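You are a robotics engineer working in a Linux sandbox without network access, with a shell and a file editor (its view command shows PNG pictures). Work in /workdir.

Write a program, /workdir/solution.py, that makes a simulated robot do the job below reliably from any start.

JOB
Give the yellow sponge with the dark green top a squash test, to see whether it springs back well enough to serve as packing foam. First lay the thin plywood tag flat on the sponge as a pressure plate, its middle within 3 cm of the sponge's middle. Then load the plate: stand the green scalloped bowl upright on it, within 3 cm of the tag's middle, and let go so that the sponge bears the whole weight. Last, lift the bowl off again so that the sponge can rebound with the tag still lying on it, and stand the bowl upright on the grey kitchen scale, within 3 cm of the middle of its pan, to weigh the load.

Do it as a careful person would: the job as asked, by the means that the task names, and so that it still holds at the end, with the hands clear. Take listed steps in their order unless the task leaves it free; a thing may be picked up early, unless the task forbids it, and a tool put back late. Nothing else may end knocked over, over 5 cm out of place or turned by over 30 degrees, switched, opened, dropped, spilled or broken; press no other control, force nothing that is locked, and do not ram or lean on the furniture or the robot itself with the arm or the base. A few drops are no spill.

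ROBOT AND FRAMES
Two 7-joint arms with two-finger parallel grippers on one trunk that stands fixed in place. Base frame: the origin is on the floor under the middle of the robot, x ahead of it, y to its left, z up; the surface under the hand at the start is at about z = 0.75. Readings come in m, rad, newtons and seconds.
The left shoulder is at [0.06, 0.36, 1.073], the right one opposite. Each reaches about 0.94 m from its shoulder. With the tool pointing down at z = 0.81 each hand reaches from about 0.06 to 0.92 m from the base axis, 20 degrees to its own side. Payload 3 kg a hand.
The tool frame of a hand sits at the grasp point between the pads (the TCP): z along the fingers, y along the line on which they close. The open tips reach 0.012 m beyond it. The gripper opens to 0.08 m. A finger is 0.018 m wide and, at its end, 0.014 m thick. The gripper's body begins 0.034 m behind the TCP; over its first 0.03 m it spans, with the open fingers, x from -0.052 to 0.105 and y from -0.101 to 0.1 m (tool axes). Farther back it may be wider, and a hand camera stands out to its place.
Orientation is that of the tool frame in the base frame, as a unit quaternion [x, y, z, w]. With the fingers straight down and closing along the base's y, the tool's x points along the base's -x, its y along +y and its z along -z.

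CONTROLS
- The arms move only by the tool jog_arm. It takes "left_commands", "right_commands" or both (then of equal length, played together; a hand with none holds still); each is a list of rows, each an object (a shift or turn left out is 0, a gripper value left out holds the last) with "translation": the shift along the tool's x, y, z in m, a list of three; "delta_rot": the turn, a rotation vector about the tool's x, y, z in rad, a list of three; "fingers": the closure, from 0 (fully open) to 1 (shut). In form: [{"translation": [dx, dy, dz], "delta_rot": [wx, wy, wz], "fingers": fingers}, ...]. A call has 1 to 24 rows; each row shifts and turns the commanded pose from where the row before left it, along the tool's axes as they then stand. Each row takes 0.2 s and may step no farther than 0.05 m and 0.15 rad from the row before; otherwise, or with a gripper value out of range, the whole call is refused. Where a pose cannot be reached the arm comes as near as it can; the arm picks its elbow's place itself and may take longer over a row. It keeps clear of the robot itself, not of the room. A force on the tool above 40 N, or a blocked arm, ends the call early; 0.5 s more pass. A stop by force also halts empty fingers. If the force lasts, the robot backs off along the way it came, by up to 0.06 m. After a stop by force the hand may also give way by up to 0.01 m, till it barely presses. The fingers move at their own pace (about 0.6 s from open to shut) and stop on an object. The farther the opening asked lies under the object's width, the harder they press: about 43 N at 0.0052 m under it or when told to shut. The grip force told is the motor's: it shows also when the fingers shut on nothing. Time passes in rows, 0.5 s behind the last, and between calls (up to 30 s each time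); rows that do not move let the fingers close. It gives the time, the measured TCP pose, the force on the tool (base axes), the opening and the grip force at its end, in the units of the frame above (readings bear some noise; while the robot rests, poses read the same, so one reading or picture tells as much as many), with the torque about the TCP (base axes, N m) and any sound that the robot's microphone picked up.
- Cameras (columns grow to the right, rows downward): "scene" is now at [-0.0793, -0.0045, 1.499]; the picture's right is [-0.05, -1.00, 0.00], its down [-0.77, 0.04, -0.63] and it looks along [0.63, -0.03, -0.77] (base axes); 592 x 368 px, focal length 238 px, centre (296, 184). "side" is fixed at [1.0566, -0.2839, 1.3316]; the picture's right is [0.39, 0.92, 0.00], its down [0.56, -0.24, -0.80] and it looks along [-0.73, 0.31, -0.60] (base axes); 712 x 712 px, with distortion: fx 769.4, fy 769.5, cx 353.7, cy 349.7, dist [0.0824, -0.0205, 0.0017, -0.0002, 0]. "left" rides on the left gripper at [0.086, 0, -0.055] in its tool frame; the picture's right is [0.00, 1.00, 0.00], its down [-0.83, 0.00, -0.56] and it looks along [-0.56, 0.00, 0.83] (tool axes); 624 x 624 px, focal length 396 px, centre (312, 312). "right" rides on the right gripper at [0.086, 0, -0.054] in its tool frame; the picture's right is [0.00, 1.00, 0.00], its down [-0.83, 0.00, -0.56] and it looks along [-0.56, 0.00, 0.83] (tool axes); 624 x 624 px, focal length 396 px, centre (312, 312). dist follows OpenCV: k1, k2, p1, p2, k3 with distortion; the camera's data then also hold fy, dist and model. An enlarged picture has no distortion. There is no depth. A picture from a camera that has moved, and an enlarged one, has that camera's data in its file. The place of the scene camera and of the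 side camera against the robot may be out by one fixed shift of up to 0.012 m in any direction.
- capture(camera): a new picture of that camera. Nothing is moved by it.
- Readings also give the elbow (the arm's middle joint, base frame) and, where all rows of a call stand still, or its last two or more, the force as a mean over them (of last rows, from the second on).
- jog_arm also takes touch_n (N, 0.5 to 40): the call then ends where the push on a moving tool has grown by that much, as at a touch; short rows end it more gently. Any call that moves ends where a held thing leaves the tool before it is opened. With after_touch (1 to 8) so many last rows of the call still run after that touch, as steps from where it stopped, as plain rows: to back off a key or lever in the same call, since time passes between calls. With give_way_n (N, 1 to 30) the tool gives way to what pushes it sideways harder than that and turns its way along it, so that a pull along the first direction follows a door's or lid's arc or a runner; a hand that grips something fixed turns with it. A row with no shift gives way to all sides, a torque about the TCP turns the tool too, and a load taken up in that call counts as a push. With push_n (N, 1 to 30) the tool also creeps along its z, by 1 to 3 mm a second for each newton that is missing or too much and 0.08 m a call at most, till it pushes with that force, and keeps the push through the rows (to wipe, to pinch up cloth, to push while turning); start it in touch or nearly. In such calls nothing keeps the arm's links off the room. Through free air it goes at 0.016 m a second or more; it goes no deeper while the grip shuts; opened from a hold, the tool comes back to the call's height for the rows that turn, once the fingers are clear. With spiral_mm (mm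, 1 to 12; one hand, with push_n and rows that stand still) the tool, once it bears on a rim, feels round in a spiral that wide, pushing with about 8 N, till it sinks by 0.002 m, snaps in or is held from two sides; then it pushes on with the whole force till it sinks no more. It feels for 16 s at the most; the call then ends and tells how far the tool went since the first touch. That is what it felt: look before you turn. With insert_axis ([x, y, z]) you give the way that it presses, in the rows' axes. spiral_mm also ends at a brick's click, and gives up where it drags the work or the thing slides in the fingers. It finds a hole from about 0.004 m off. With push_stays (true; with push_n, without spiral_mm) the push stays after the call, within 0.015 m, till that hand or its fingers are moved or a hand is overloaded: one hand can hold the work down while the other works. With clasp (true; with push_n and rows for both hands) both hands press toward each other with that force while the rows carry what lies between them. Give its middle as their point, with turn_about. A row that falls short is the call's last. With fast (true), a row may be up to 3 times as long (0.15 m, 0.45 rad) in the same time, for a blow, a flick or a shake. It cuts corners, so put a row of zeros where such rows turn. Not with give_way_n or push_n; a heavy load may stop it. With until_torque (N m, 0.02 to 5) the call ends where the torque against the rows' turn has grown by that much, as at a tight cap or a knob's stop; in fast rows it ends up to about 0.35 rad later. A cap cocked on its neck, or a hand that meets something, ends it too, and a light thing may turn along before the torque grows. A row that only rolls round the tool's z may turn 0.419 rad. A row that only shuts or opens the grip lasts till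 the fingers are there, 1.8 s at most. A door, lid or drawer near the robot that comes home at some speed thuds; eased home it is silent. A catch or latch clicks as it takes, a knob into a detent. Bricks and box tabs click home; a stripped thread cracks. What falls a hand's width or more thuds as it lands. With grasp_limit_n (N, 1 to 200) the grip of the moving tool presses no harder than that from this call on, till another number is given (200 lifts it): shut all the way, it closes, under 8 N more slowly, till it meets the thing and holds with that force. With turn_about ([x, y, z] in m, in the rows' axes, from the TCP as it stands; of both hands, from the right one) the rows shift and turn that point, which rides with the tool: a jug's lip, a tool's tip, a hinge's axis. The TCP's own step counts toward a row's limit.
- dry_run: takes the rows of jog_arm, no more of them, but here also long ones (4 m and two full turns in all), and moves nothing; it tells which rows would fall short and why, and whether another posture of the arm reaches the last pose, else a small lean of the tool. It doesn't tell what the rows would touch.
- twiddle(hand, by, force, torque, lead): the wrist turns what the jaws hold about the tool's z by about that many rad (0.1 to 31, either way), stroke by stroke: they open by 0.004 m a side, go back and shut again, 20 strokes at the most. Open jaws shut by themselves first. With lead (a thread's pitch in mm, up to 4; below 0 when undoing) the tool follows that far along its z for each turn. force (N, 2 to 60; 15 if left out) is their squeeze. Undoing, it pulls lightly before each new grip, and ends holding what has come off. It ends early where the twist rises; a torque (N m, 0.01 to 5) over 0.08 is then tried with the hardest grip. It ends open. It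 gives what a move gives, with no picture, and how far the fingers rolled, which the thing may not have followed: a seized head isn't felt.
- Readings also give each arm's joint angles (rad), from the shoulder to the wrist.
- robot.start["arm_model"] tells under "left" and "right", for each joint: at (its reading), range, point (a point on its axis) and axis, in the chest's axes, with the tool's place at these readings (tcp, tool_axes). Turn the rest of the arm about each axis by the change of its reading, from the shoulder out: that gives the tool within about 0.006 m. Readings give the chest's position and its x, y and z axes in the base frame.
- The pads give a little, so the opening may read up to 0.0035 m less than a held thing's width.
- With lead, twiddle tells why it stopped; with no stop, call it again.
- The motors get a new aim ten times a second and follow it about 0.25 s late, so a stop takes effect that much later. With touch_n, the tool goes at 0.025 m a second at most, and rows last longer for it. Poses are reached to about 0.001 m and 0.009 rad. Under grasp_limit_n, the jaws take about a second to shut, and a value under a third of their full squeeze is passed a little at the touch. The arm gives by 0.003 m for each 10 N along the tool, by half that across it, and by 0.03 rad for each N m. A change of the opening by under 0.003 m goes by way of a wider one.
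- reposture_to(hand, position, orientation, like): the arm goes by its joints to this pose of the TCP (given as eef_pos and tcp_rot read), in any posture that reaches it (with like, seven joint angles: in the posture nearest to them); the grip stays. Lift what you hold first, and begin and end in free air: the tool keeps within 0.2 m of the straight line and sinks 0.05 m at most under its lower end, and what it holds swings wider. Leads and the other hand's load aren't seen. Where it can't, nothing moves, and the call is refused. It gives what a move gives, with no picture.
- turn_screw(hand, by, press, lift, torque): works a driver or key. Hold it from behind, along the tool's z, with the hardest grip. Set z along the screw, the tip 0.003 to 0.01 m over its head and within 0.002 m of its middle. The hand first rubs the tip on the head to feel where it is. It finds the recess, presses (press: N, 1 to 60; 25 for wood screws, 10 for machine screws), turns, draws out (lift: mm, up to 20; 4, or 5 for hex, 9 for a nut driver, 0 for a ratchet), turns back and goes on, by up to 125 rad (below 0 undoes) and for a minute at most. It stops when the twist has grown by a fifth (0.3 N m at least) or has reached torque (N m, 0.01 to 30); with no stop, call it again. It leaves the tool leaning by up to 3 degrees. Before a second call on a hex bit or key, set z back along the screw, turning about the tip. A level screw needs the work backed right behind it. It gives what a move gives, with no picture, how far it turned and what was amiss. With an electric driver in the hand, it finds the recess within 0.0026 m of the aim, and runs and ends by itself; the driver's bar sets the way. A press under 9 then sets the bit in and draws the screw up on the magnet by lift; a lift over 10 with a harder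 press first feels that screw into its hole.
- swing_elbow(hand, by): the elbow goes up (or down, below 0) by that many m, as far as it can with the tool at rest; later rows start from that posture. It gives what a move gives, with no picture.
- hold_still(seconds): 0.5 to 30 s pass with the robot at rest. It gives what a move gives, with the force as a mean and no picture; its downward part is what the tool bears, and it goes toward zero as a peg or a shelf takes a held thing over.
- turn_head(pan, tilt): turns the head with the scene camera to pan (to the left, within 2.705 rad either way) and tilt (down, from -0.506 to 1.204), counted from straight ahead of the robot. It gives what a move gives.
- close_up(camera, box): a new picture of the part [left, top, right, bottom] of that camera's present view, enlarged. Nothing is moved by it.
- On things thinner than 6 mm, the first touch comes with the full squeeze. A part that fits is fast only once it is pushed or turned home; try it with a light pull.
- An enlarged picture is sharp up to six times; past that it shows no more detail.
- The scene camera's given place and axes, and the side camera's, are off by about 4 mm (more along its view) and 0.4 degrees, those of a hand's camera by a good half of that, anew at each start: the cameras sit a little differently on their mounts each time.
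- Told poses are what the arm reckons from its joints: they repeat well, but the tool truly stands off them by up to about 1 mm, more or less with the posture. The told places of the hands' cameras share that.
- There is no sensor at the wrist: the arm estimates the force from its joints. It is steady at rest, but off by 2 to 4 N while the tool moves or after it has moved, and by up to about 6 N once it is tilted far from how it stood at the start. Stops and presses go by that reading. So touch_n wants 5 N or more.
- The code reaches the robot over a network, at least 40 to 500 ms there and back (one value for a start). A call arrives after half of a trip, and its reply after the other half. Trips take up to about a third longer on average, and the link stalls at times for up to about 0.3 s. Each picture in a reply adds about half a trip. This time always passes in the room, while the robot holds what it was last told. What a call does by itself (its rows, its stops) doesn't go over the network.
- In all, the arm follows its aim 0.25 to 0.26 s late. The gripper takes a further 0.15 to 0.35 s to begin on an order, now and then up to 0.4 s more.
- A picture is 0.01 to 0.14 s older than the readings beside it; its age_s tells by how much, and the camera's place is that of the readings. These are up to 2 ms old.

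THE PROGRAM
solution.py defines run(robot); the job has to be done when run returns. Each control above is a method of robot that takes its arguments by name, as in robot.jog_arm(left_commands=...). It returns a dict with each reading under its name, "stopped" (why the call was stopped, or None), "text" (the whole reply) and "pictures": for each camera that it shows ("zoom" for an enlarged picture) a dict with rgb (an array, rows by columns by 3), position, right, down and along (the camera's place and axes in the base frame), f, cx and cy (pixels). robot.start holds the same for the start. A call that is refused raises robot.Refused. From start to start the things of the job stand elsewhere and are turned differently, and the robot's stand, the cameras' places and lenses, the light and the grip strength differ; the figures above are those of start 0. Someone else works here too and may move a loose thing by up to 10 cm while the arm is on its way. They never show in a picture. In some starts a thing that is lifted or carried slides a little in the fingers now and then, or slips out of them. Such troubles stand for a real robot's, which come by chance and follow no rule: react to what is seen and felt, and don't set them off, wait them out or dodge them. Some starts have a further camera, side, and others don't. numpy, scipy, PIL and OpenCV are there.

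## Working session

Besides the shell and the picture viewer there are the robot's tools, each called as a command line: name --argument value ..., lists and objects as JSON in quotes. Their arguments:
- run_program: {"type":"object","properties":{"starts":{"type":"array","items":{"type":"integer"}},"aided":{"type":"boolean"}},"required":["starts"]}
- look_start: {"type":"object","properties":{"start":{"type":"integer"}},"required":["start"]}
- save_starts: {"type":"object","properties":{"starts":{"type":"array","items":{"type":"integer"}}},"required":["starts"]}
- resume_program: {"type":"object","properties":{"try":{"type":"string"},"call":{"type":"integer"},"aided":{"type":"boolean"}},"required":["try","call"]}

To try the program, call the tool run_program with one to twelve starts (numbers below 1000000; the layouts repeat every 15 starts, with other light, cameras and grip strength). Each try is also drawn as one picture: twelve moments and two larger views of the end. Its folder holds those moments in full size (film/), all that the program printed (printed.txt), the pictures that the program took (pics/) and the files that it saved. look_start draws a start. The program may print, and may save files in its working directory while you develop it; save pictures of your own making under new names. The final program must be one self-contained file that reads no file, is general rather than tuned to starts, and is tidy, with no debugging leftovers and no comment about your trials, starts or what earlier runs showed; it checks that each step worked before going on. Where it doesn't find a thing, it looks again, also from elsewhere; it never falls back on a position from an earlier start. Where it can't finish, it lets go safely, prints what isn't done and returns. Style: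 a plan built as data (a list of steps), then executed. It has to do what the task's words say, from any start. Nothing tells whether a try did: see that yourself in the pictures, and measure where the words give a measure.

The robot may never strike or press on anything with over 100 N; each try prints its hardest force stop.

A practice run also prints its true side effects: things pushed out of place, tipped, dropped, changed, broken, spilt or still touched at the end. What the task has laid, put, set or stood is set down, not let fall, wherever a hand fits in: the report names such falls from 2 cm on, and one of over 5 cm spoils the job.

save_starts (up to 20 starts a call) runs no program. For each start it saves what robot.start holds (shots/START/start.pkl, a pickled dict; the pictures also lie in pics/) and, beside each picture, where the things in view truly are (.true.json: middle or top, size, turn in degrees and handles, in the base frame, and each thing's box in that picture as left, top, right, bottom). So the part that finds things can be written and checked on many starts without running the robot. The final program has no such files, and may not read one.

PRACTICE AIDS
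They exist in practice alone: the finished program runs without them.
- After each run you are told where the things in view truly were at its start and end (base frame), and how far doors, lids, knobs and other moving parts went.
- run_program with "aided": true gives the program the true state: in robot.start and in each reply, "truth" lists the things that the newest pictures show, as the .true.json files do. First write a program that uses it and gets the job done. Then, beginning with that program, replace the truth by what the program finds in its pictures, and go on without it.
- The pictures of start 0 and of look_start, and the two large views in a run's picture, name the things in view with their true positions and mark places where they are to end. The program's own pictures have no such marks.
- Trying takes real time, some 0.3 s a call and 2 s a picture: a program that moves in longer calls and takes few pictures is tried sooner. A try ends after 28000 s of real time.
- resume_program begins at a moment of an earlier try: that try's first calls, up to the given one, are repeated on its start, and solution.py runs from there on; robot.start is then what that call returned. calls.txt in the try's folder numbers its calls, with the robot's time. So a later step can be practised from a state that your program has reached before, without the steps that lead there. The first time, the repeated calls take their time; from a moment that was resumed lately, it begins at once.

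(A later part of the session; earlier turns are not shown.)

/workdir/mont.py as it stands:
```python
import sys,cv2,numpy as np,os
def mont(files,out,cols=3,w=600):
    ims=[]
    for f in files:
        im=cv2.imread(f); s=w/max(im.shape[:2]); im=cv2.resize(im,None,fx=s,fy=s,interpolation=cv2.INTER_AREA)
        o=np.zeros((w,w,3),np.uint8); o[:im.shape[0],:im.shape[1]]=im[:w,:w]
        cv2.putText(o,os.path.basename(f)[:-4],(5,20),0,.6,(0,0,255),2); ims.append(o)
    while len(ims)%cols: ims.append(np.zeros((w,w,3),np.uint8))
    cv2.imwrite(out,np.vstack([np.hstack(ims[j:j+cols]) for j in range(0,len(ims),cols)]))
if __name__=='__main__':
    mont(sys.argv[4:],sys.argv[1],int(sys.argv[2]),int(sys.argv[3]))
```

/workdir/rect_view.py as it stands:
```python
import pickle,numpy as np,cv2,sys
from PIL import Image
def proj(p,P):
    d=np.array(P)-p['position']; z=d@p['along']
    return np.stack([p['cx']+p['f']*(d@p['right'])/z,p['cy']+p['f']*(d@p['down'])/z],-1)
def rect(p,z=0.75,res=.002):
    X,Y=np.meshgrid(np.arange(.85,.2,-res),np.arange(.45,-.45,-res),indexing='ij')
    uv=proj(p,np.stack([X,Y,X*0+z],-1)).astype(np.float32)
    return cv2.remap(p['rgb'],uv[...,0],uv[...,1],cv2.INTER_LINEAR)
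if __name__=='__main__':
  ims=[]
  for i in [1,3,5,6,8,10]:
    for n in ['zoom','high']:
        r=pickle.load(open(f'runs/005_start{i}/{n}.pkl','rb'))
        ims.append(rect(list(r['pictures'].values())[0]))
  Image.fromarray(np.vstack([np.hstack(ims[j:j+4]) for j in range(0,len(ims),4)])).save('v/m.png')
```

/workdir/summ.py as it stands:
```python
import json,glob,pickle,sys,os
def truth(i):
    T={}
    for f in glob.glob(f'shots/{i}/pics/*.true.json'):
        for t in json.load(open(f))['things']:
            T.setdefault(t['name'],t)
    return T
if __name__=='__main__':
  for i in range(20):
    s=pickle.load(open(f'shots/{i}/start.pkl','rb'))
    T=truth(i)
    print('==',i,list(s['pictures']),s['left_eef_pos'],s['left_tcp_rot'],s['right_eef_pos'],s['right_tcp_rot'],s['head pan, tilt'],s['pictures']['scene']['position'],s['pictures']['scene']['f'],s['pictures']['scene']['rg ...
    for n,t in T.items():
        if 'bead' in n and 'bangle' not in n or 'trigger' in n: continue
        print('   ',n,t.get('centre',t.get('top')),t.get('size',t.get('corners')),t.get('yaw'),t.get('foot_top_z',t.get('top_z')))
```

View /workdir/v/m.png

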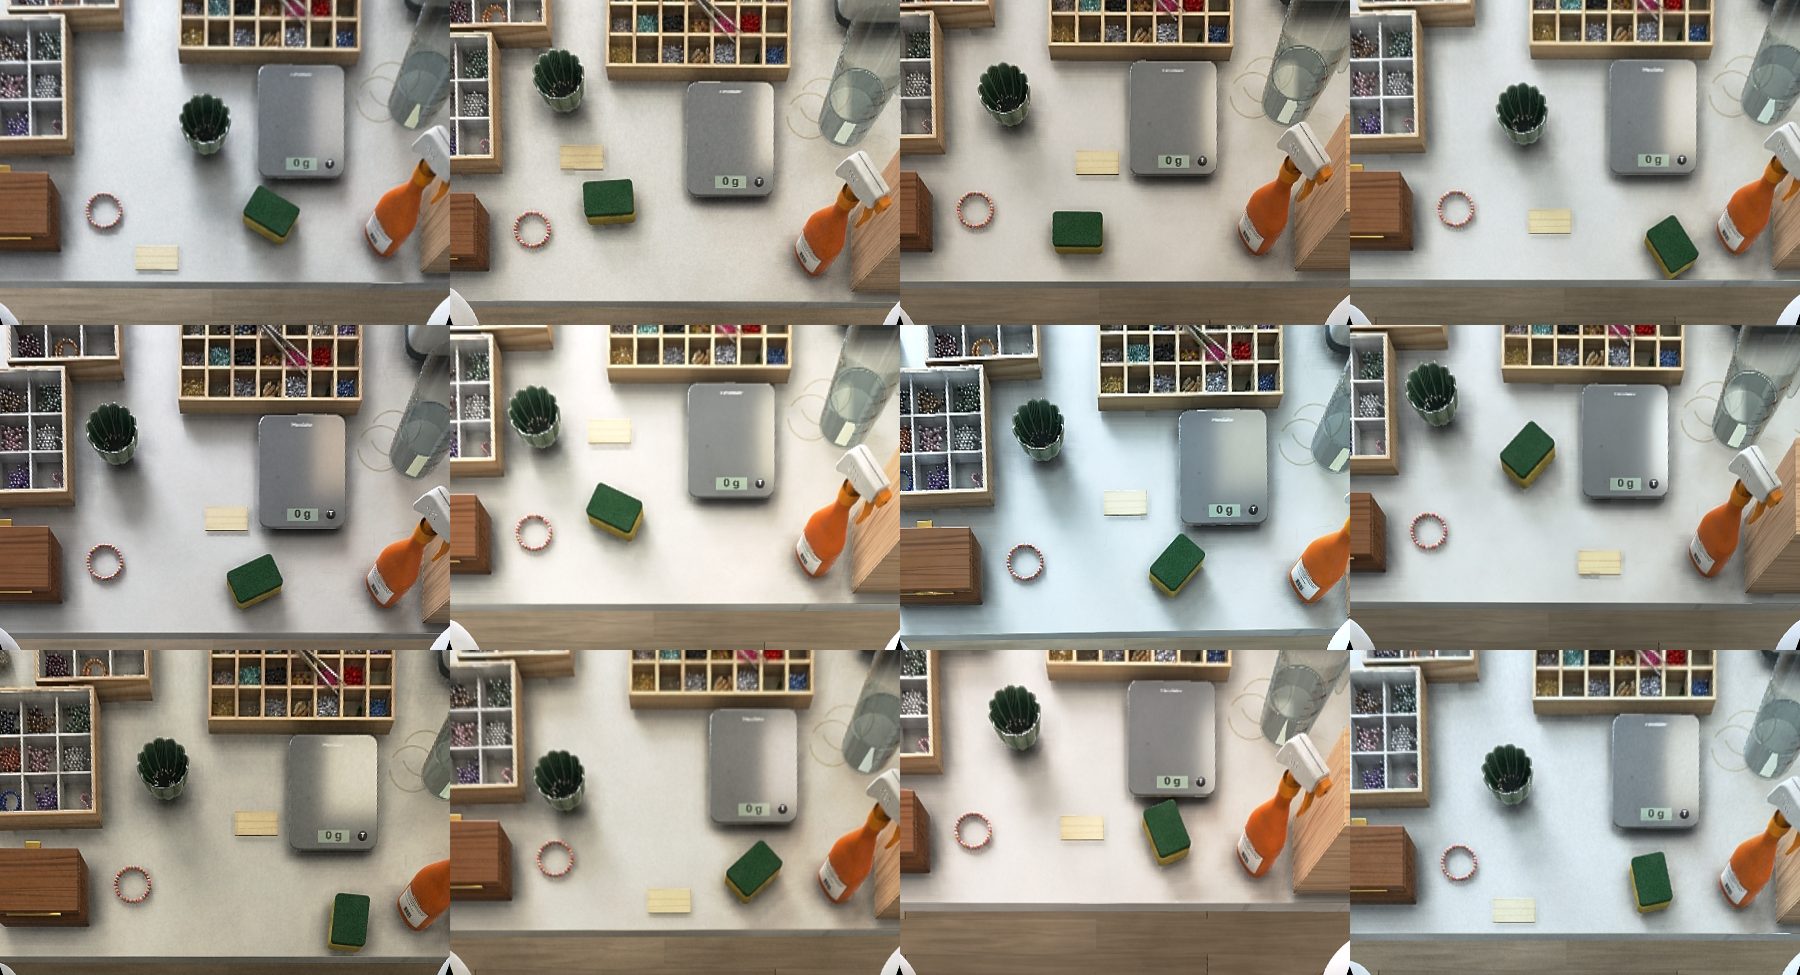

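```bash
cd /workdir && ls runs/006_start6/pics; python3 mont.py v/m.png 5 360 runs/006_start6/pics/*left.png
```

```text
000_left.json
000_left.png
000_right.json
000_right.png
000_scene.json
000_scene.png
000_side.json
000_side.png
002_scene.json
002_scene.png
004_left.json
004_left.png
007_left.json
007_left.png
014_left.json
014_left.png
018_left.json
018_left.png
020_left.json
020_left.png
025_left.json
025_left.png
028_left.json
028_left.png
030_left.json
030_left.png
034_left.json
034_left.png
038_left.json
038_left.png
042_left.json
042_left.png
044_left.json
044_left.png
049_left.json
049_left.png
053_left.json
053_left.png
055_left.json
055_left.png
059_left.json
059_left.png
063_left.json
063_left.png
067_left.json
067_left.png
069_left.json
069_left.png
074_left.json
074_left.png
```

View /workdir/v/m.png

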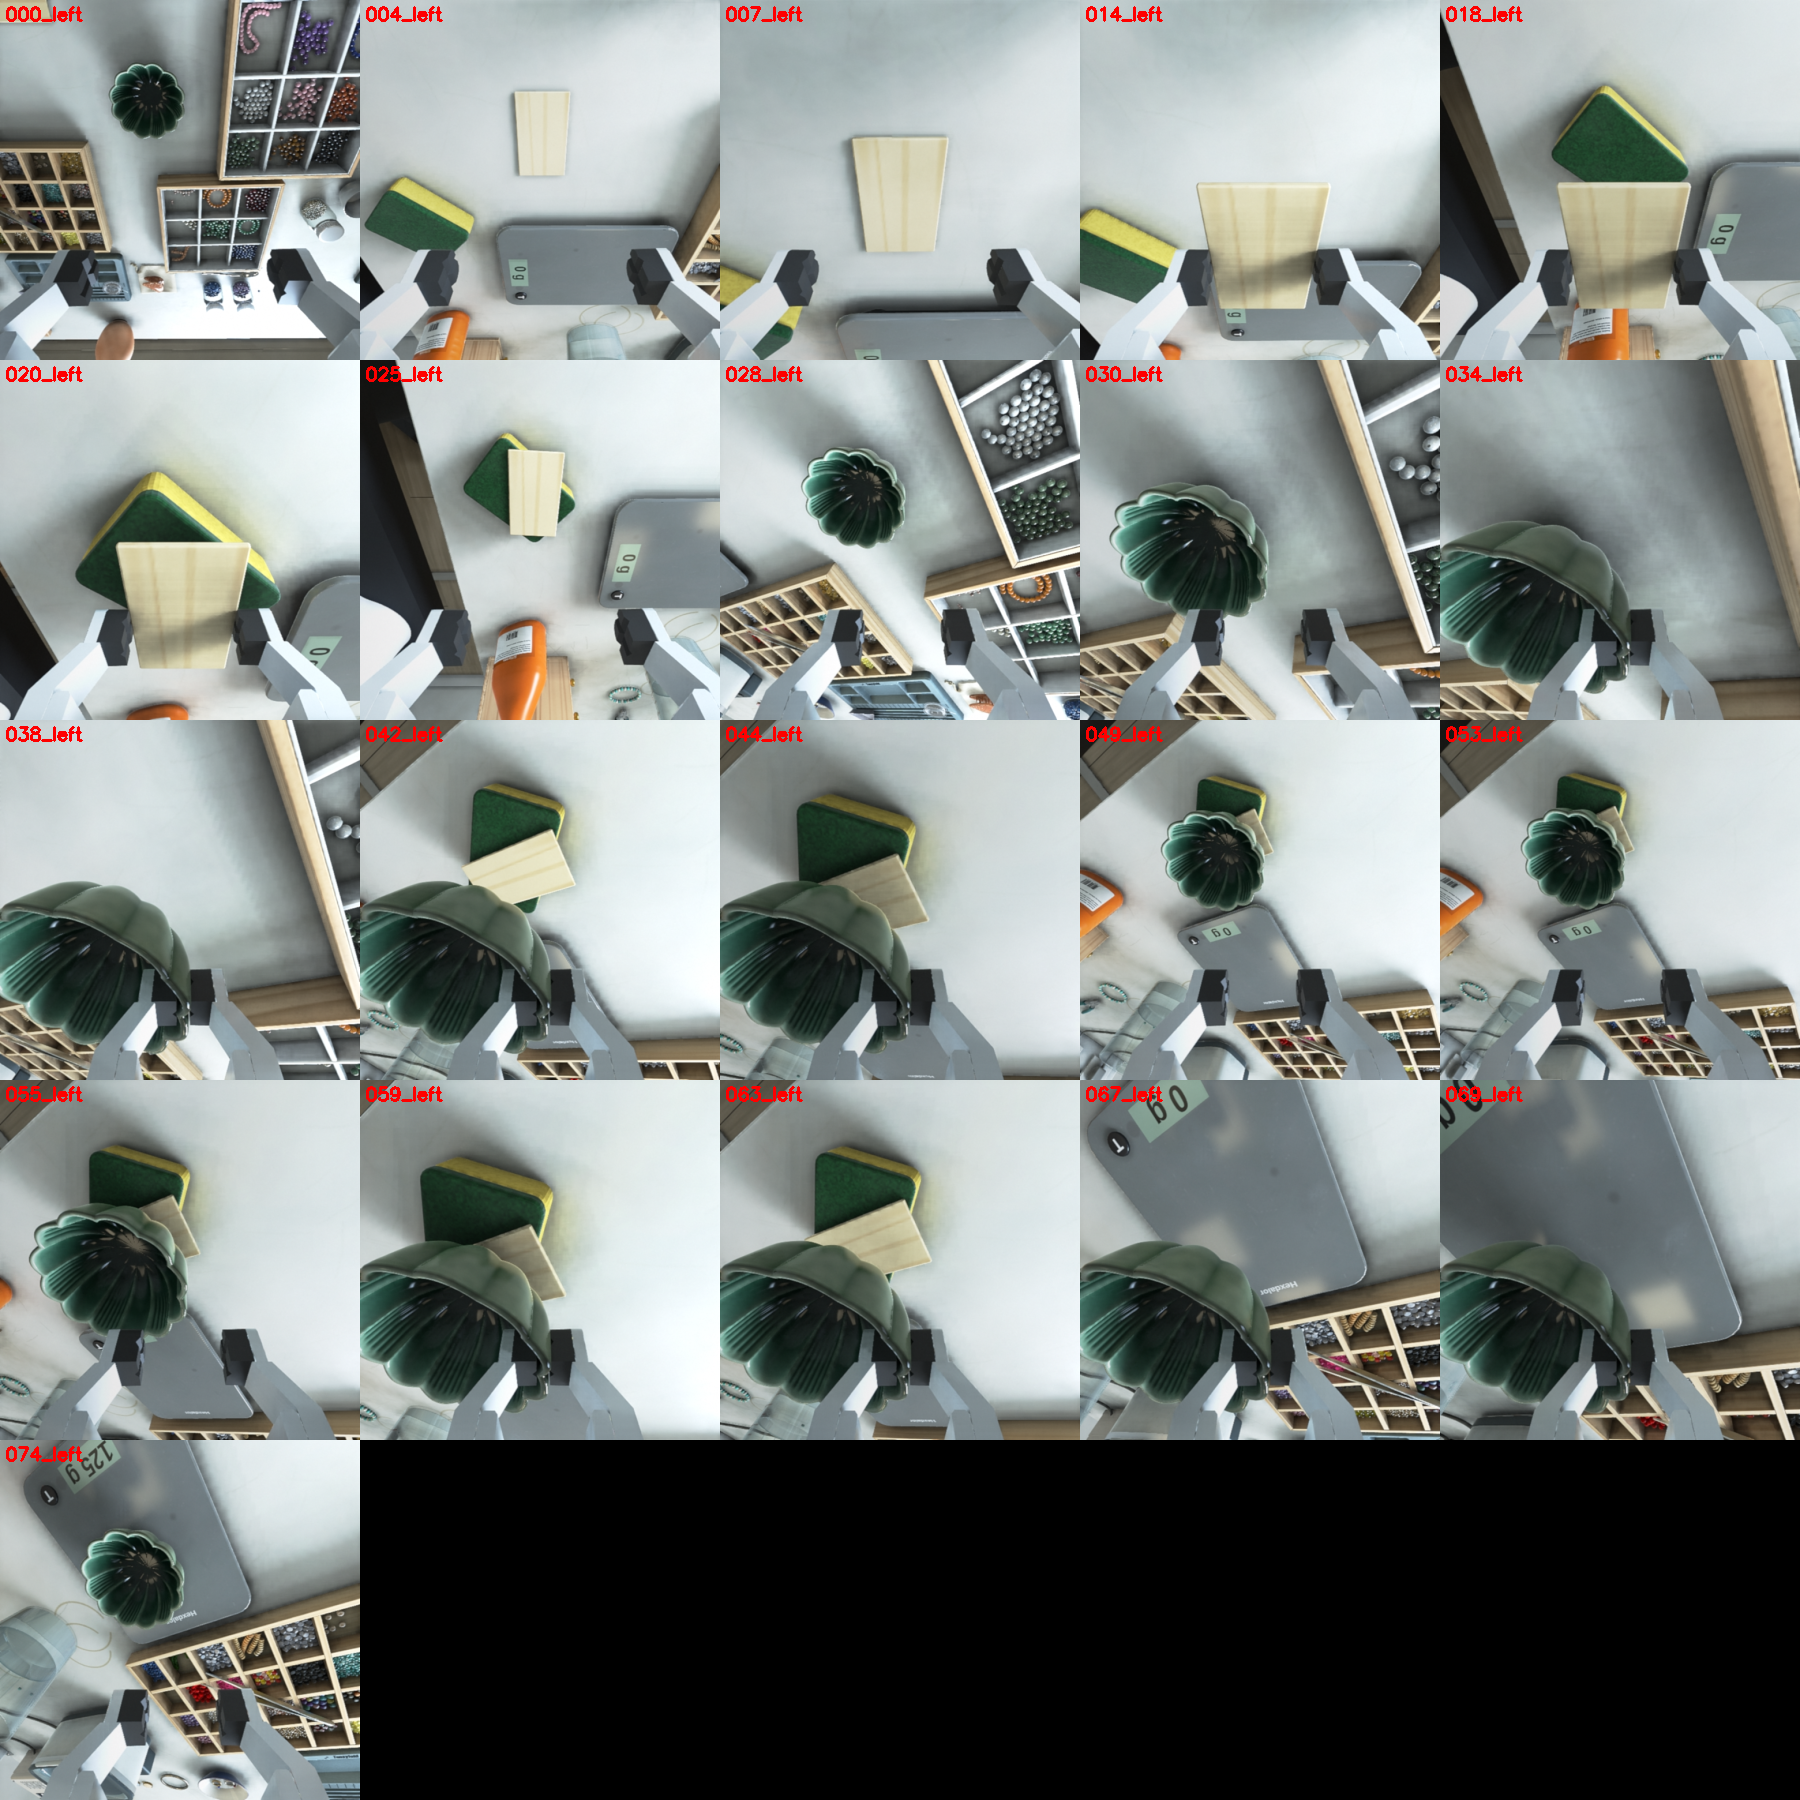

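```bash
cd /workdir && cat > data.py <<'E'
import pickle,glob,numpy as np
def items(pat):
    for f in sorted(glob.glob(pat)):
        r=pickle.load(open(f,'rb'))
        if not isinstance(r,dict) or not r.get('pictures'): continue
        T={t['name']:t for t in r.get('truth',[])}
        for c,p in r['pictures'].items():
            yield f,c,p,T,r
E
python3 - <<'E'
from data import *
for f,c,p,T,r in items('runs/006_start6/0[16]*.pkl'):
    print(f,c,{k:v for k,v in p.items() if k!='rgb'},p['rgb'].shape)
    for n in ['plywood gift tag','sponge','green scalloped bowl','kitchen scale','kitchen scale pan']: print(T.get(n))
print(pickle.load(open('runs/003_start0/prof.pkl','rb')).keys())
from summ import truth
for i in range(15):
    T=truth(i); s=pickle.load(open(f'shots/{i}/start.pkl','rb'))
    c=np.array(T['sponge']['corners']); 
    print(i,T['plywood gift tag']['centre'],T['plywood gift tag']['size'],T['sponge']['centre'],np.linalg.norm(c-np.roll(c,1,0),axis=1).round(3),T['green scalloped bowl']['centre'],T['kitchen scale']['centre'],T['kitchen scale']['yaw'],s['pictures']['left']['f'],s['pictures']['left']['rgb'].shape,s['pictures']['scene']['f'],s['left_eef_pos'],s['right_eef_pos'])
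E
```

```text
runs/006_start6/01_tag_above.pkl left {'position': array([0.4933, 0.0757, 0.955 ]), 'right': array([ 1.    ,  0.0017, -0.0038]), 'down': array([ 0.0035, -0.8281,  0.5606]), 'along': array([-0.0022, -0.5607, -0.8281]), 'f': 395.7, 'cx': 312.0, 'cy': 312.0, 'age_s': 0.079} (624, 624, 3)
{'name': 'plywood gift tag', 'centre': [0.495, -0.009, 0.751], 'size': [0.085, 0.048, 0.003], 'yaw': 90.0, 'tilt': 0, 'foot_top_z': [0.75, 0.753]}
{'name': 'sponge', 'centre': [0.359, -0.106, 0.766], 'corners': [[0.306, -0.098, 0.753], [0.372, -0.158, 0.779], [0.412, -0.114, 0.753], [0.346, -0.054, 0.753]], 'top_z': 0.782}
{'name': 'green scalloped bowl', 'centre': [0.606, 0.15, 0.775], 'size': [0.096, 0.096, 0.05], 'yaw': -117.0, 'tilt': 0, 'foot_top_z': [0.75, 0.8]}
{'name': 'kitchen scale', 'centre': [0.55, -0.2, 0.759], 'size': [0.17, 0.22, 0.018], 'yaw': -90.0, 'tilt': 0, 'foot_top_z': [0.75, 0.768]}
{'name': 'kitchen scale pan', 'top': [0.568, -0.2, 0.768], 'size': [0.146, 0.14], 'yaw': -90.0}
runs/006_start6/06_tag_laid.pkl left {'position': array([ 0.3581, -0.0209,  0.9848]), 'right': array([ 1.    ,  0.0013, -0.0028]), 'down': array([ 0.0026, -0.8262,  0.5633]), 'along': array([-0.0017, -0.5633, -0.8262]), 'f': 395.7, 'cx': 312.0, 'cy': 312.0, 'age_s': 0.095} (624, 624, 3)
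{'name': 'plywood gift tag', 'centre': [0.353, -0.105, 0.784], 'size': [0.085, 0.048, 0.003], 'yaw': 87.0, 'tilt': 0, 'foot_top_z': [0.782, 0.785]}
{'name': 'sponge', 'centre': [0.339, -0.106, 0.766], 'corners': [[0.286, -0.098, 0.779], [0.352, -0.158, 0.753], [0.393, -0.114, 0.779], [0.326, -0.053, 0.753]], 'top_z': 0.782}
{'name': 'green scalloped bowl', 'centre': [0.606, 0.15, 0.775], 'size': [0.096, 0.096, 0.05], 'yaw': -117.0, 'tilt': 0, 'foot_top_z': [0.75, 0.8]}
{'name': 'kitchen scale', 'centre': [0.55, -0.2, 0.759], 'size': [0.17, 0.22, 0.018], 'yaw': -90.0, 'tilt': 0, 'foot_top_z': [0.75, 0.768]}
{'name': 'kitchen scale pan', 'top': [0.568, -0.2, 0.768], 'size': [0.146, 0.14], 'yaw': -90.0}
dict_keys(['stopped', 'text', 'taken', 'truth', 'pictures'])
0 [0.337, 0.135, 0.751] [0.085, 0.048, 0.003] [0.413, -0.09, 0.766] [0.09  0.062 0.09  0.066] [0.571, 0.037, 0.775] [0.6, -0.15, 0.759] -90.0 395.7 (624, 624, 3) 237.6 [0.5894, 0.1864, 0.9821] [0.5036, -0.2753, 1.0458]
1 [0.525, 0.193, 0.751] [0.085, 0.048, 0.003] [0.425, 0.135, 0.766] [0.062 0.09  0.06  0.091] [0.639, 0.225, 0.775] [0.55, -0.1, 0.759] -90.0 395.7 (624, 624, 3) 223.9 [0.5363, 0.3375, 1.0742] [0.6206, -0.1111, 1.0766]
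2 [0.525, 0.049, 0.751] [0.085, 0.048, 0.003] [0.376, 0.085, 0.766] [0.062 0.09  0.064 0.09 ] [0.623, 0.219, 0.775] [0.6, -0.1, 0.759] -90.0 395.7 (624, 624, 3) 228.5 [0.4939, 0.2938, 1.0358] [0.598, -0.2216, 1.013]Traceback (most recent call last):
  File "<stdin>", line 10, in <module>
KeyError: 'kitchen scale'
```

```bash
cd /workdir && cat > cs.py <<'E'
from data import *
import cv2
from rect_view import proj
def white(rgb):
    s=rgb[::6,::6].reshape(-1,3).astype(float)+1
    hi=s.max(1); lo=s.min(1)
    ok=(hi<250)&(hi>110)&(hi/lo<1.3)
    c=s[ok]/s[ok][:,1:2]
    return np.median(c,0)
def feats(rgb):
    w=white(rgb)
    im=(cv2.GaussianBlur(rgb,(0,0),1.0).astype(np.float32)+4)/w
    L=np.log(im)
    return L[...,1]-L[...,0], (L[...,0]+L[...,1])/2-L[...,2], im.mean(2), w
def grid(c,yaw,a,b,z):
    u,v=np.meshgrid(np.linspace(-a,a,15),np.linspace(-b,b,15)); u=u.ravel();v=v.ravel()
    return np.stack([c[0]+u*np.cos(yaw)-v*np.sin(yaw),c[1]+u*np.sin(yaw)+v*np.cos(yaw),u*0+z],-1)
def st(p,F,P):
    uv=proj(p,P).round().astype(int); h,w=p['rgb'].shape[:2]
    ok=(uv[:,0]>=0)&(uv[:,0]<w)&(uv[:,1]>=0)&(uv[:,1]<h)
    if ok.sum()<100: return ' '*40
    uv=uv[ok]
    return ' '.join('%5.2f..%5.2f'%tuple(np.percentile(f[uv[:,1],uv[:,0]],[10,90])) for f in F[:2])+' %3d..%3d'%tuple(np.percentile(F[2][uv[:,1],uv[:,0]],[10,90]))
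if __name__=='__main__':
  for pat in ['runs/005_start*/zoom.pkl','runs/005_start*/high.pkl','runs/006_start*/02_tag_pre.pkl']:
    print(pat)
    for f,c,p,T,r in items(pat):
        F=feats(p['rgb'])
        o=f.split('/')[1][4:].ljust(8)+str(F[3].round(2)[[0,2]]).ljust(12)
        t=T.get('plywood gift tag')
        if t: o+=' tag '+st(p,F,grid(t['centre'],np.radians(t['yaw']),.025,.01,.753))
        t=T.get('sponge')
        if t and 'pre' not in f: o+=' | sp '+st(p,F,grid(t['centre'],0,.012,.012,.782))
        t=T.get('green scalloped bowl')
        if t and 'pre' not in f: o+=' | bowl '+st(p,F,grid(t['centre'],0,.027,.027,.8))
        print(o)
E
python3 cs.py
```

```text
runs/005_start*/zoom.pkl
start0  [0.99 0.99]  tag -0.05..-0.04  0.13.. 0.17 211..220 | sp  0.55.. 0.61  0.06.. 0.10  51.. 57 | bowl  0.12.. 0.48 -0.03.. 0.07  22.. 42
start1  [1.02 0.95]  tag -0.09..-0.07  0.23.. 0.25 180..190 | sp  0.54.. 0.61  0.07.. 0.11  54.. 59 | bowl  0.09.. 0.47 -0.02.. 0.08  27.. 54
start10 [1.04 0.95]  tag -0.03..-0.02  0.12.. 0.15 221..230 | sp  0.53.. 0.57  0.09.. 0.11  59.. 64 | bowl  0.08.. 0.45 -0.02.. 0.05  29.. 63
start11 [0.95 1.  ]  tag -0.03..-0.02  0.08.. 0.12 227..236 | sp  0.54.. 0.62  0.06.. 0.09  60.. 64 | bowl  0.12.. 0.48 -0.03.. 0.07  30.. 58
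start2  [1.03 0.94]  tag -0.05..-0.04  0.17.. 0.20 194..201 | sp  0.57.. 0.61  0.09.. 0.13  49.. 52 | bowl  0.15.. 0.49 -0.01.. 0.07  23.. 39
start3  [0.98 0.98]  tag -0.07..-0.05  0.20.. 0.24 197..211 | sp  0.56.. 0.62  0.09.. 0.12  52.. 55 | bowl  0.10.. 0.48 -0.03.. 0.06  28.. 47
start4  [1.01 0.98]  tag -0.05..-0.04  0.15.. 0.18 206..214 | sp  0.58.. 0.62  0.08.. 0.12  47.. 51 | bowl  0.11.. 0.47  0.01.. 0.10  21.. 37
start5  [1.02 0.95]  tag -0.01.. 0.00  0.06.. 0.08 244..248 | sp  0.53.. 0.58  0.08.. 0.10  67.. 71 | bowl  0.09.. 0.45  0.01.. 0.08  34.. 64
start6  [0.93 1.02]  tag -0.05..-0.05  0.10.. 0.12 240..246 | sp  0.58.. 0.63  0.06.. 0.08  61.. 65 | bowl  0.15.. 0.49 -0.05.. 0.04  28.. 48
start7  [0.97 0.99]  tag -0.07..-0.06  0.22.. 0.25 206..216 | sp  0.50.. 0.54  0.07.. 0.09  60.. 63 | bowl  0.12.. 0.53 -0.03.. 0.05  27.. 55
start8  [1.03 0.9 ]  tag -0.09..-0.07  0.23.. 0.25 179..188 | sp  0.52.. 0.60  0.07.. 0.12  44.. 49 | bowl  0.13.. 0.51 -0.02.. 0.08  21.. 38
start9  [1.03 0.92]  tag -0.04..-0.03  0.18.. 0.21 200..208 | sp  0.55.. 0.60  0.09.. 0.12  51.. 54 | bowl  0.11.. 0.48 -0.00.. 0.07  24.. 44
runs/005_start*/high.pkl
start0  [1.   1.01]  tag -0.03..-0.00  0.09.. 0.14 244..252 | sp  0.60.. 0.66  0.09.. 0.11  59.. 65 | bowl  0.07.. 0.66 -0.09.. 0.05  25.. 54
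start1  [0.99 0.96]  tag -0.08..-0.05  0.21.. 0.26 220..234 | sp  0.56.. 0.65  0.09.. 0.11  62.. 69 | bowl  0.11.. 0.56 -0.08.. 0.04  31.. 57
start10 [1.03 0.95]  tag  0.02.. 0.03  0.05.. 0.13 244..251 | sp  0.58.. 0.64  0.10.. 0.12  63.. 69 | bowl  0.07.. 0.55 -0.04.. 0.04  32.. 62
start11 [1.02 0.99]  tag -0.04..-0.03  0.11.. 0.17 220..230 | sp  0.58.. 0.64  0.11.. 0.14  53.. 59 | bowl  0.08.. 0.63 -0.08.. 0.09  25.. 52
start2  [1.01 0.96]  tag -0.05..-0.03  0.15.. 0.20 214..224 | sp  0.60.. 0.66  0.10.. 0.14  52.. 56 | bowl  0.05.. 0.55 -0.08.. 0.06  25.. 57
start3  [0.98 0.98]  tag -0.08..-0.05  0.20.. 0.27 205..222 | sp  0.56.. 0.62  0.11.. 0.13  49.. 54 | bowl  0.06.. 0.65 -0.10.. 0.08  26.. 63
start4  [1.02 0.98]  tag -0.06..-0.04  0.18.. 0.23 184..194 | sp  0.61.. 0.67  0.11.. 0.13  41.. 45 | bowl  0.05.. 0.59 -0.02.. 0.11  18.. 37
start5  [0.96 0.97]  tag -0.04..-0.03  0.08.. 0.12 231..236 | sp  0.62.. 0.68  0.10.. 0.13  58.. 64 | bowl  0.11.. 0.54 -0.03.. 0.07  28.. 54
start6  [0.96 1.  ]  tag -0.06..-0.05  0.11.. 0.15 233..241 | sp  0.60.. 0.68  0.09.. 0.11  54.. 59 | bowl  0.07.. 0.59 -0.05.. 0.08  26.. 54
start7  [0.97 0.98]  tag -0.09..-0.06  0.22.. 0.27 225..239 | sp  0.59.. 0.66  0.08.. 0.11  61.. 66 | bowl  0.03.. 0.51 -0.06.. 0.06  29.. 72
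start8  [1.03 0.9 ]  tag -0.09..-0.06  0.22.. 0.26 183..195 | sp  0.52.. 0.57  0.07.. 0.11  45.. 50 | bowl  0.09.. 0.66 -0.07.. 0.06  21.. 51
start9  [1.   0.93]  tag -0.05..-0.03  0.18.. 0.25 224..237 | sp  0.58.. 0.64  0.10.. 0.13  55.. 61 | bowl  0.08.. 0.59 -0.06.. 0.04  28.. 65
runs/006_start*/02_tag_pre.pkl
start0  [0.99 1.01]  tag -0.07..-0.04  0.14.. 0.23 202..217
start11 [1.02 0.99]  tag -0.07..-0.04  0.16.. 0.25 205..221
start12 [1.03 0.95]  tag -0.06..-0.03  0.16.. 0.25 208..223
start13 [1.03 0.9 ]  tag -0.09..-0.03  0.16.. 0.26 164..196
start14 [1.09 0.88]  tag -0.13..-0.09  0.22.. 0.27 138..157
start2  [1.01 0.96]  tag -0.08..-0.04  0.18.. 0.27 194..211
start4  [1.01 0.98]  tag -0.10..-0.06  0.22.. 0.29 182..196
start6  [0.95 1.01]  tag -0.08..-0.06  0.15.. 0.22 204..217
start7  [0.97 0.98]  tag -0.13..-0.08  0.24.. 0.29 185..214
start9  [1.   0.91]  tag -0.10..-0.05  0.22.. 0.29 204..222
```

```bash
cd /workdir && cat > cs2.py <<'E'
from cs import *
D=[]
for pat in ['runs/005_start*/zoom.pkl','runs/005_start*/high.pkl','runs/005_start*/high2.pkl','runs/006_start*/01_tag_above.pkl']:
    for f,c,p,T,r in items(pat):
        t=T.get('plywood gift tag')
        if not t: continue
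        im=cv2.GaussianBlur(p['rgb'].astype(np.float32),(0,0),1)
        h,w=im.shape[:2]
        def col(P):
            uv=proj(p,P).round().astype(int)
            ok=(uv[:,0]>=0)&(uv[:,0]<w)&(uv[:,1]>=0)&(uv[:,1]<h)
            if ok.mean()<.9: return None
            return np.median(im[uv[ok,1],uv[ok,0]],0)
        a=col(grid(t['centre'],np.radians(t['yaw']),.025,.01,.753))
        G=grid(t['centre'],np.radians(t['yaw']),.07,.05,.753); G=G.reshape(15,15,3); G=np.vstack([G[0],G[-1],G[:,0],G[:,-1]])
        b=col(G)
        if a is not None and b is not None: D.append((f,a,b))
D.sort(key=lambda d:d[1].mean())
def inv(v,k):
    x=np.minimum(v,253.5)/255
    return np.where(x<k,x,k+(1-k)*np.arctanh(np.clip((x-k)/(1-k),0,.999)))
Y=lambda c:np.log(c[0]*c[1])/2-np.log(c[2])
for f,a,b in D[::2]+D[-3:]:
    print(f[9:].ljust(28),a.round(),b.round(),[round(float(Y(inv(a,k))-Y(inv(b,k))),2) for k in (.99,.8,.7,.6,.5)],[round(float(np.log(inv(a,k)[0]/inv(a,k)[1])-np.log(inv(b,k)[0]/inv(b,k)[1])),2) for k in (.99,.6)])
E
python3 cs2.py
```

```text
start14/01_tag_above.pkl     [205. 176. 125.] [166. 152. 132.] [0.23, 0.23, 0.23, 0.24, 0.26] [0.06, 0.08]
start1/zoom.pkl              [208. 189. 145.] [212. 209. 199.] [0.26, 0.26, 0.26, 0.26, 0.28] [0.09, 0.11]
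start8/high.pkl              [216. 195. 143.] [194. 188. 170.] [0.24, 0.24, 0.25, 0.26, 0.28] [0.07, 0.1]
start2/zoom.pkl              [218. 202. 161.] [202. 197. 188.] [0.21, 0.21, 0.22, 0.24, 0.26] [0.05, 0.08]
start3/zoom.pkl              [217. 208. 167.] [209. 215. 213.] [0.24, 0.25, 0.26, 0.29, 0.32] [0.07, 0.1]
start13/01_tag_above.pkl     [223. 214. 173.] [211. 208. 193.] [0.15, 0.15, 0.16, 0.18, 0.21] [0.03, 0.05]
start3/high.pkl              [229. 220. 176.] [218. 223. 219.] [0.24, 0.24, 0.27, 0.31, 0.34] [0.06, 0.11]
start7/high2.pkl             [229. 222. 179.] [212. 217. 214.] [0.23, 0.23, 0.26, 0.3, 0.34] [0.06, 0.1]
start0/zoom.pkl              [227. 220. 193.] [209. 213. 214.] [0.16, 0.17, 0.19, 0.23, 0.26] [0.05, 0.08]
start2/01_tag_above.pkl      [236. 225. 185.] [216. 214. 207.] [0.18, 0.19, 0.22, 0.26, 0.3] [0.04, 0.1]
start6/01_tag_above.pkl      [227. 224. 205.] [212. 219. 220.] [0.12, 0.13, 0.16, 0.19, 0.21] [0.04, 0.07]
start10/zoom.pkl             [245. 230. 193.] [236. 229. 223.] [0.17, 0.19, 0.23, 0.27, 0.31] [0.04, 0.12]
start9/high.pkl              [249. 240. 185.] [237. 238. 222.] [0.22, 0.26, 0.31, 0.37, 0.41] [0.04, 0.19]
start11/high.pkl             [243. 229. 203.] [226. 221. 218.] [0.13, 0.15, 0.19, 0.23, 0.26] [0.03, 0.11]
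start7/high.pkl              [250. 241. 194.] [232. 239. 234.] [0.23, 0.31, 0.38, 0.46, 0.52] [0.06, 0.24]
start6/zoom.pkl              [237. 243. 227.] [219. 235. 243.] [0.12, 0.19, 0.25, 0.3, 0.34] [0.05, 0.07]
start0/01_tag_above.pkl      [252. 244. 222.] [237. 239. 241.] [0.12, 0.23, 0.31, 0.38, 0.43] [0.04, 0.23]
start10/high.pkl             [255. 254. 218.] [254. 254. 251.] [0.14, 0.27, 0.36, 0.43, 0.49] [0.0, 0.0]
start5/zoom.pkl              [254. 248. 219.] [246. 242. 237.] [0.11, 0.22, 0.29, 0.34, 0.39] [0.0, 0.15]
start10/high.pkl             [255. 254. 218.] [254. 254. 251.] [0.14, 0.27, 0.36, 0.43, 0.49] [0.0, 0.0]
start0/high.pkl              [255. 254. 233.] [247. 249. 251.] [0.1, 0.34, 0.45, 0.54, 0.61] [0.01, 0.03]
```

```bash
cd /workdir && cat > cs3.py <<'E'
from data import *
import cv2,sys
def meas(rgb):
    x=np.minimum(cv2.GaussianBlur(rgb.astype(np.float32),(0,0),1.0),253.5)/255
    x=np.where(x<.8,x,.8+.2*np.arctanh(np.clip((x-.8)/.2,0,1)))
    L=np.log(x+.015)
    s=L[::6,::6].reshape(-1,3)
    pale=s[(np.ptp(s,axis=1)<.28)&(s.max(1)>-.8)&(s.max(1)<.05)]
    w=np.median(pale-pale.mean(1,keepdims=True),0)+np.percentile(pale.mean(1),75)
    L=L-w
    return L[...,1]-L[...,0],L[...,1]-L[...,2],L.mean(2)
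def cm(a,lo,hi): return cv2.applyColorMap((np.clip((a-lo)/(hi-lo),0,1)*255).astype(np.uint8),cv2.COLORMAP_TURBO)[...,::-1]
rows=[]
for f in sys.argv[1:]:
  for f,c,p,T,r in items(f):
    g,b,l=meas(p['rgb'])
    ims=[p['rgb'],cm(g,-.2,.3),cm(b,-.1,.7),cm(l,-2,.3)]
    rows.append(np.hstack([cv2.resize(i,(440,int(440*i.shape[0]/i.shape[1])),interpolation=cv2.INTER_AREA) for i in ims]))
cv2.imwrite('v/m.png',np.vstack(rows)[...,::-1])
E
python3 cs3.py runs/006_start6/{06_tag_laid,11_bowl_over,16_bowl_grip}.pkl runs/006_start14/15_bowl_pre.pkl
```

```text
(no output)
```

View /workdir/v/m.png

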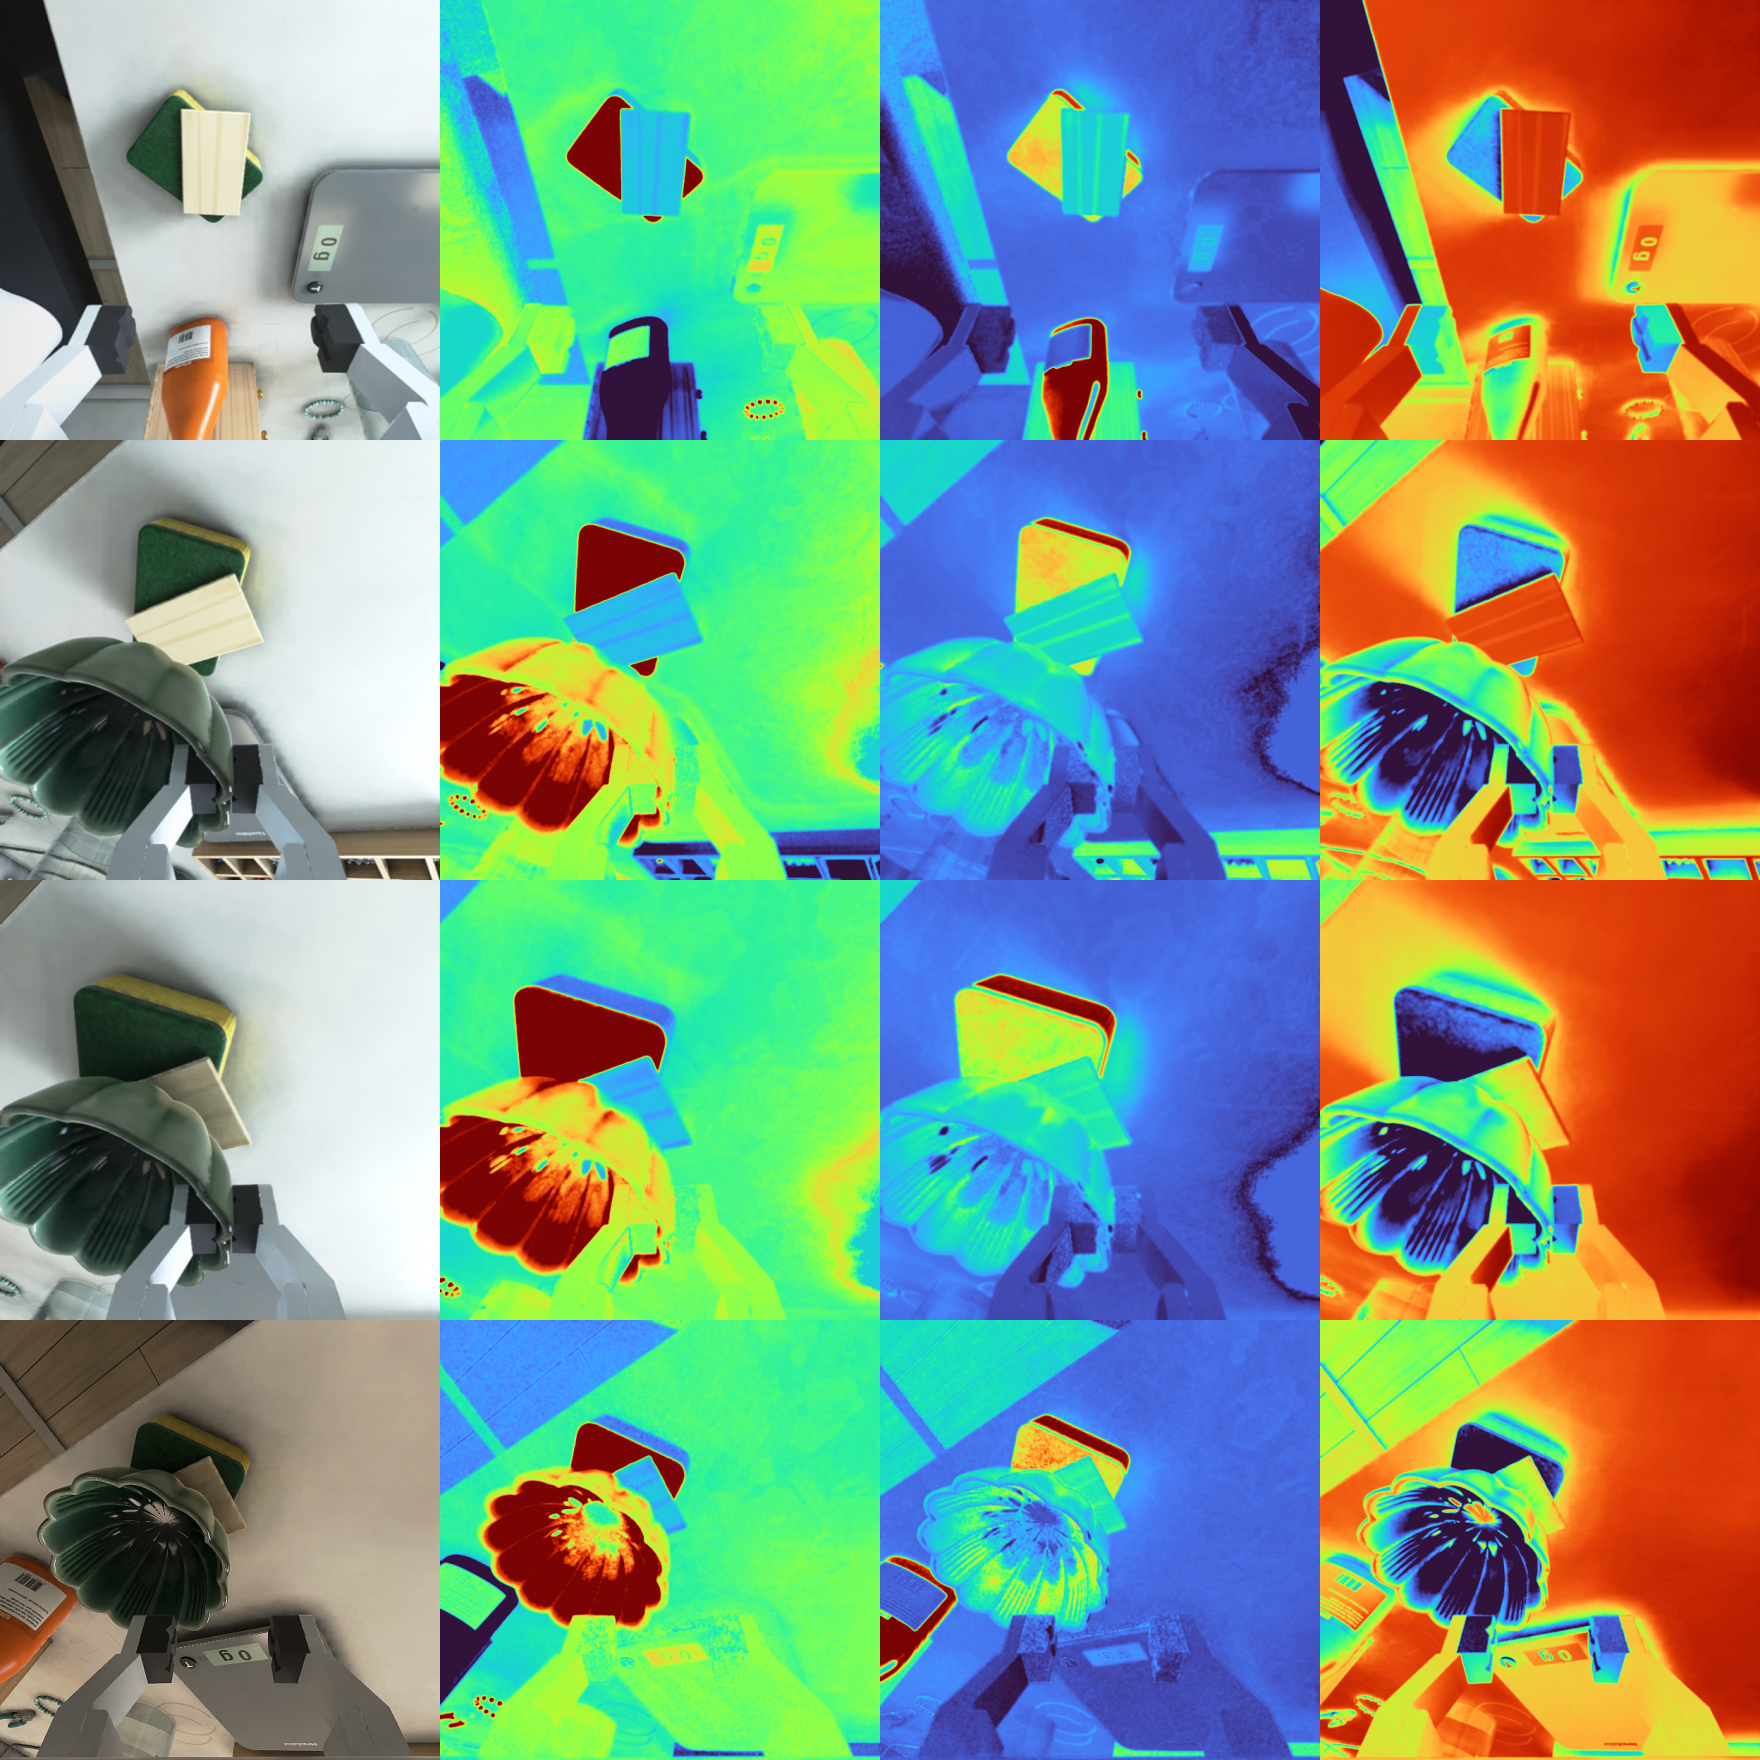

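```bash
cd /workdir && cat > v2.py <<'E'
from data import *
from rect_view import proj
import cv2
ims=[]
def rect(p,c,z,h,res):
    X,Y=np.meshgrid(np.arange(h,-h,-res)+c[0],np.arange(h,-h,-res)+c[1],indexing='ij')
    uv=proj(p,np.stack([X,Y,X*0+z],-1)).astype(np.float32)
    im=cv2.remap(p['rgb'],uv[...,0],uv[...,1],cv2.INTER_LINEAR)[:560,:560].copy()
    n=im.shape[0]
    for k in np.arange(0,n,0.02/res):
        cv2.line(im,(int(k),0),(int(k),8),(255,0,0)); cv2.line(im,(0,int(k)),(8,int(k)),(255,0,0))
    cv2.drawMarker(im,(n//2,n//2),(255,0,0))
    return im
for i in [0,5,8]:
  for f,c,p,T,r in items(f'runs/005_start{i}/scale.pkl'):
    ims.append(rect(p,T['kitchen scale']['centre'],.768,.14,.0005))
for f,c,p,T,r in items('runs/006_start0/07_bowl_above.pkl'): ims.append(rect(p,T['green scalloped bowl']['centre'],.8,.07,.00025))
for f,c,p,T,r in items('runs/006_start0/06_tag_laid.pkl'): ims.append(rect(p,T['sponge']['centre'],.782,.07,.00025))
for f,c,p,T,r in items('runs/003_start0/prof.pkl'): ims.append(cv2.resize(p['rgb'],(560,560)))
cv2.imwrite('v/m.png',np.vstack([np.hstack(ims[:3]),np.hstack(ims[3:6])])[...,::-1])
E
python3 v2.py
```

```text
(no output)
```

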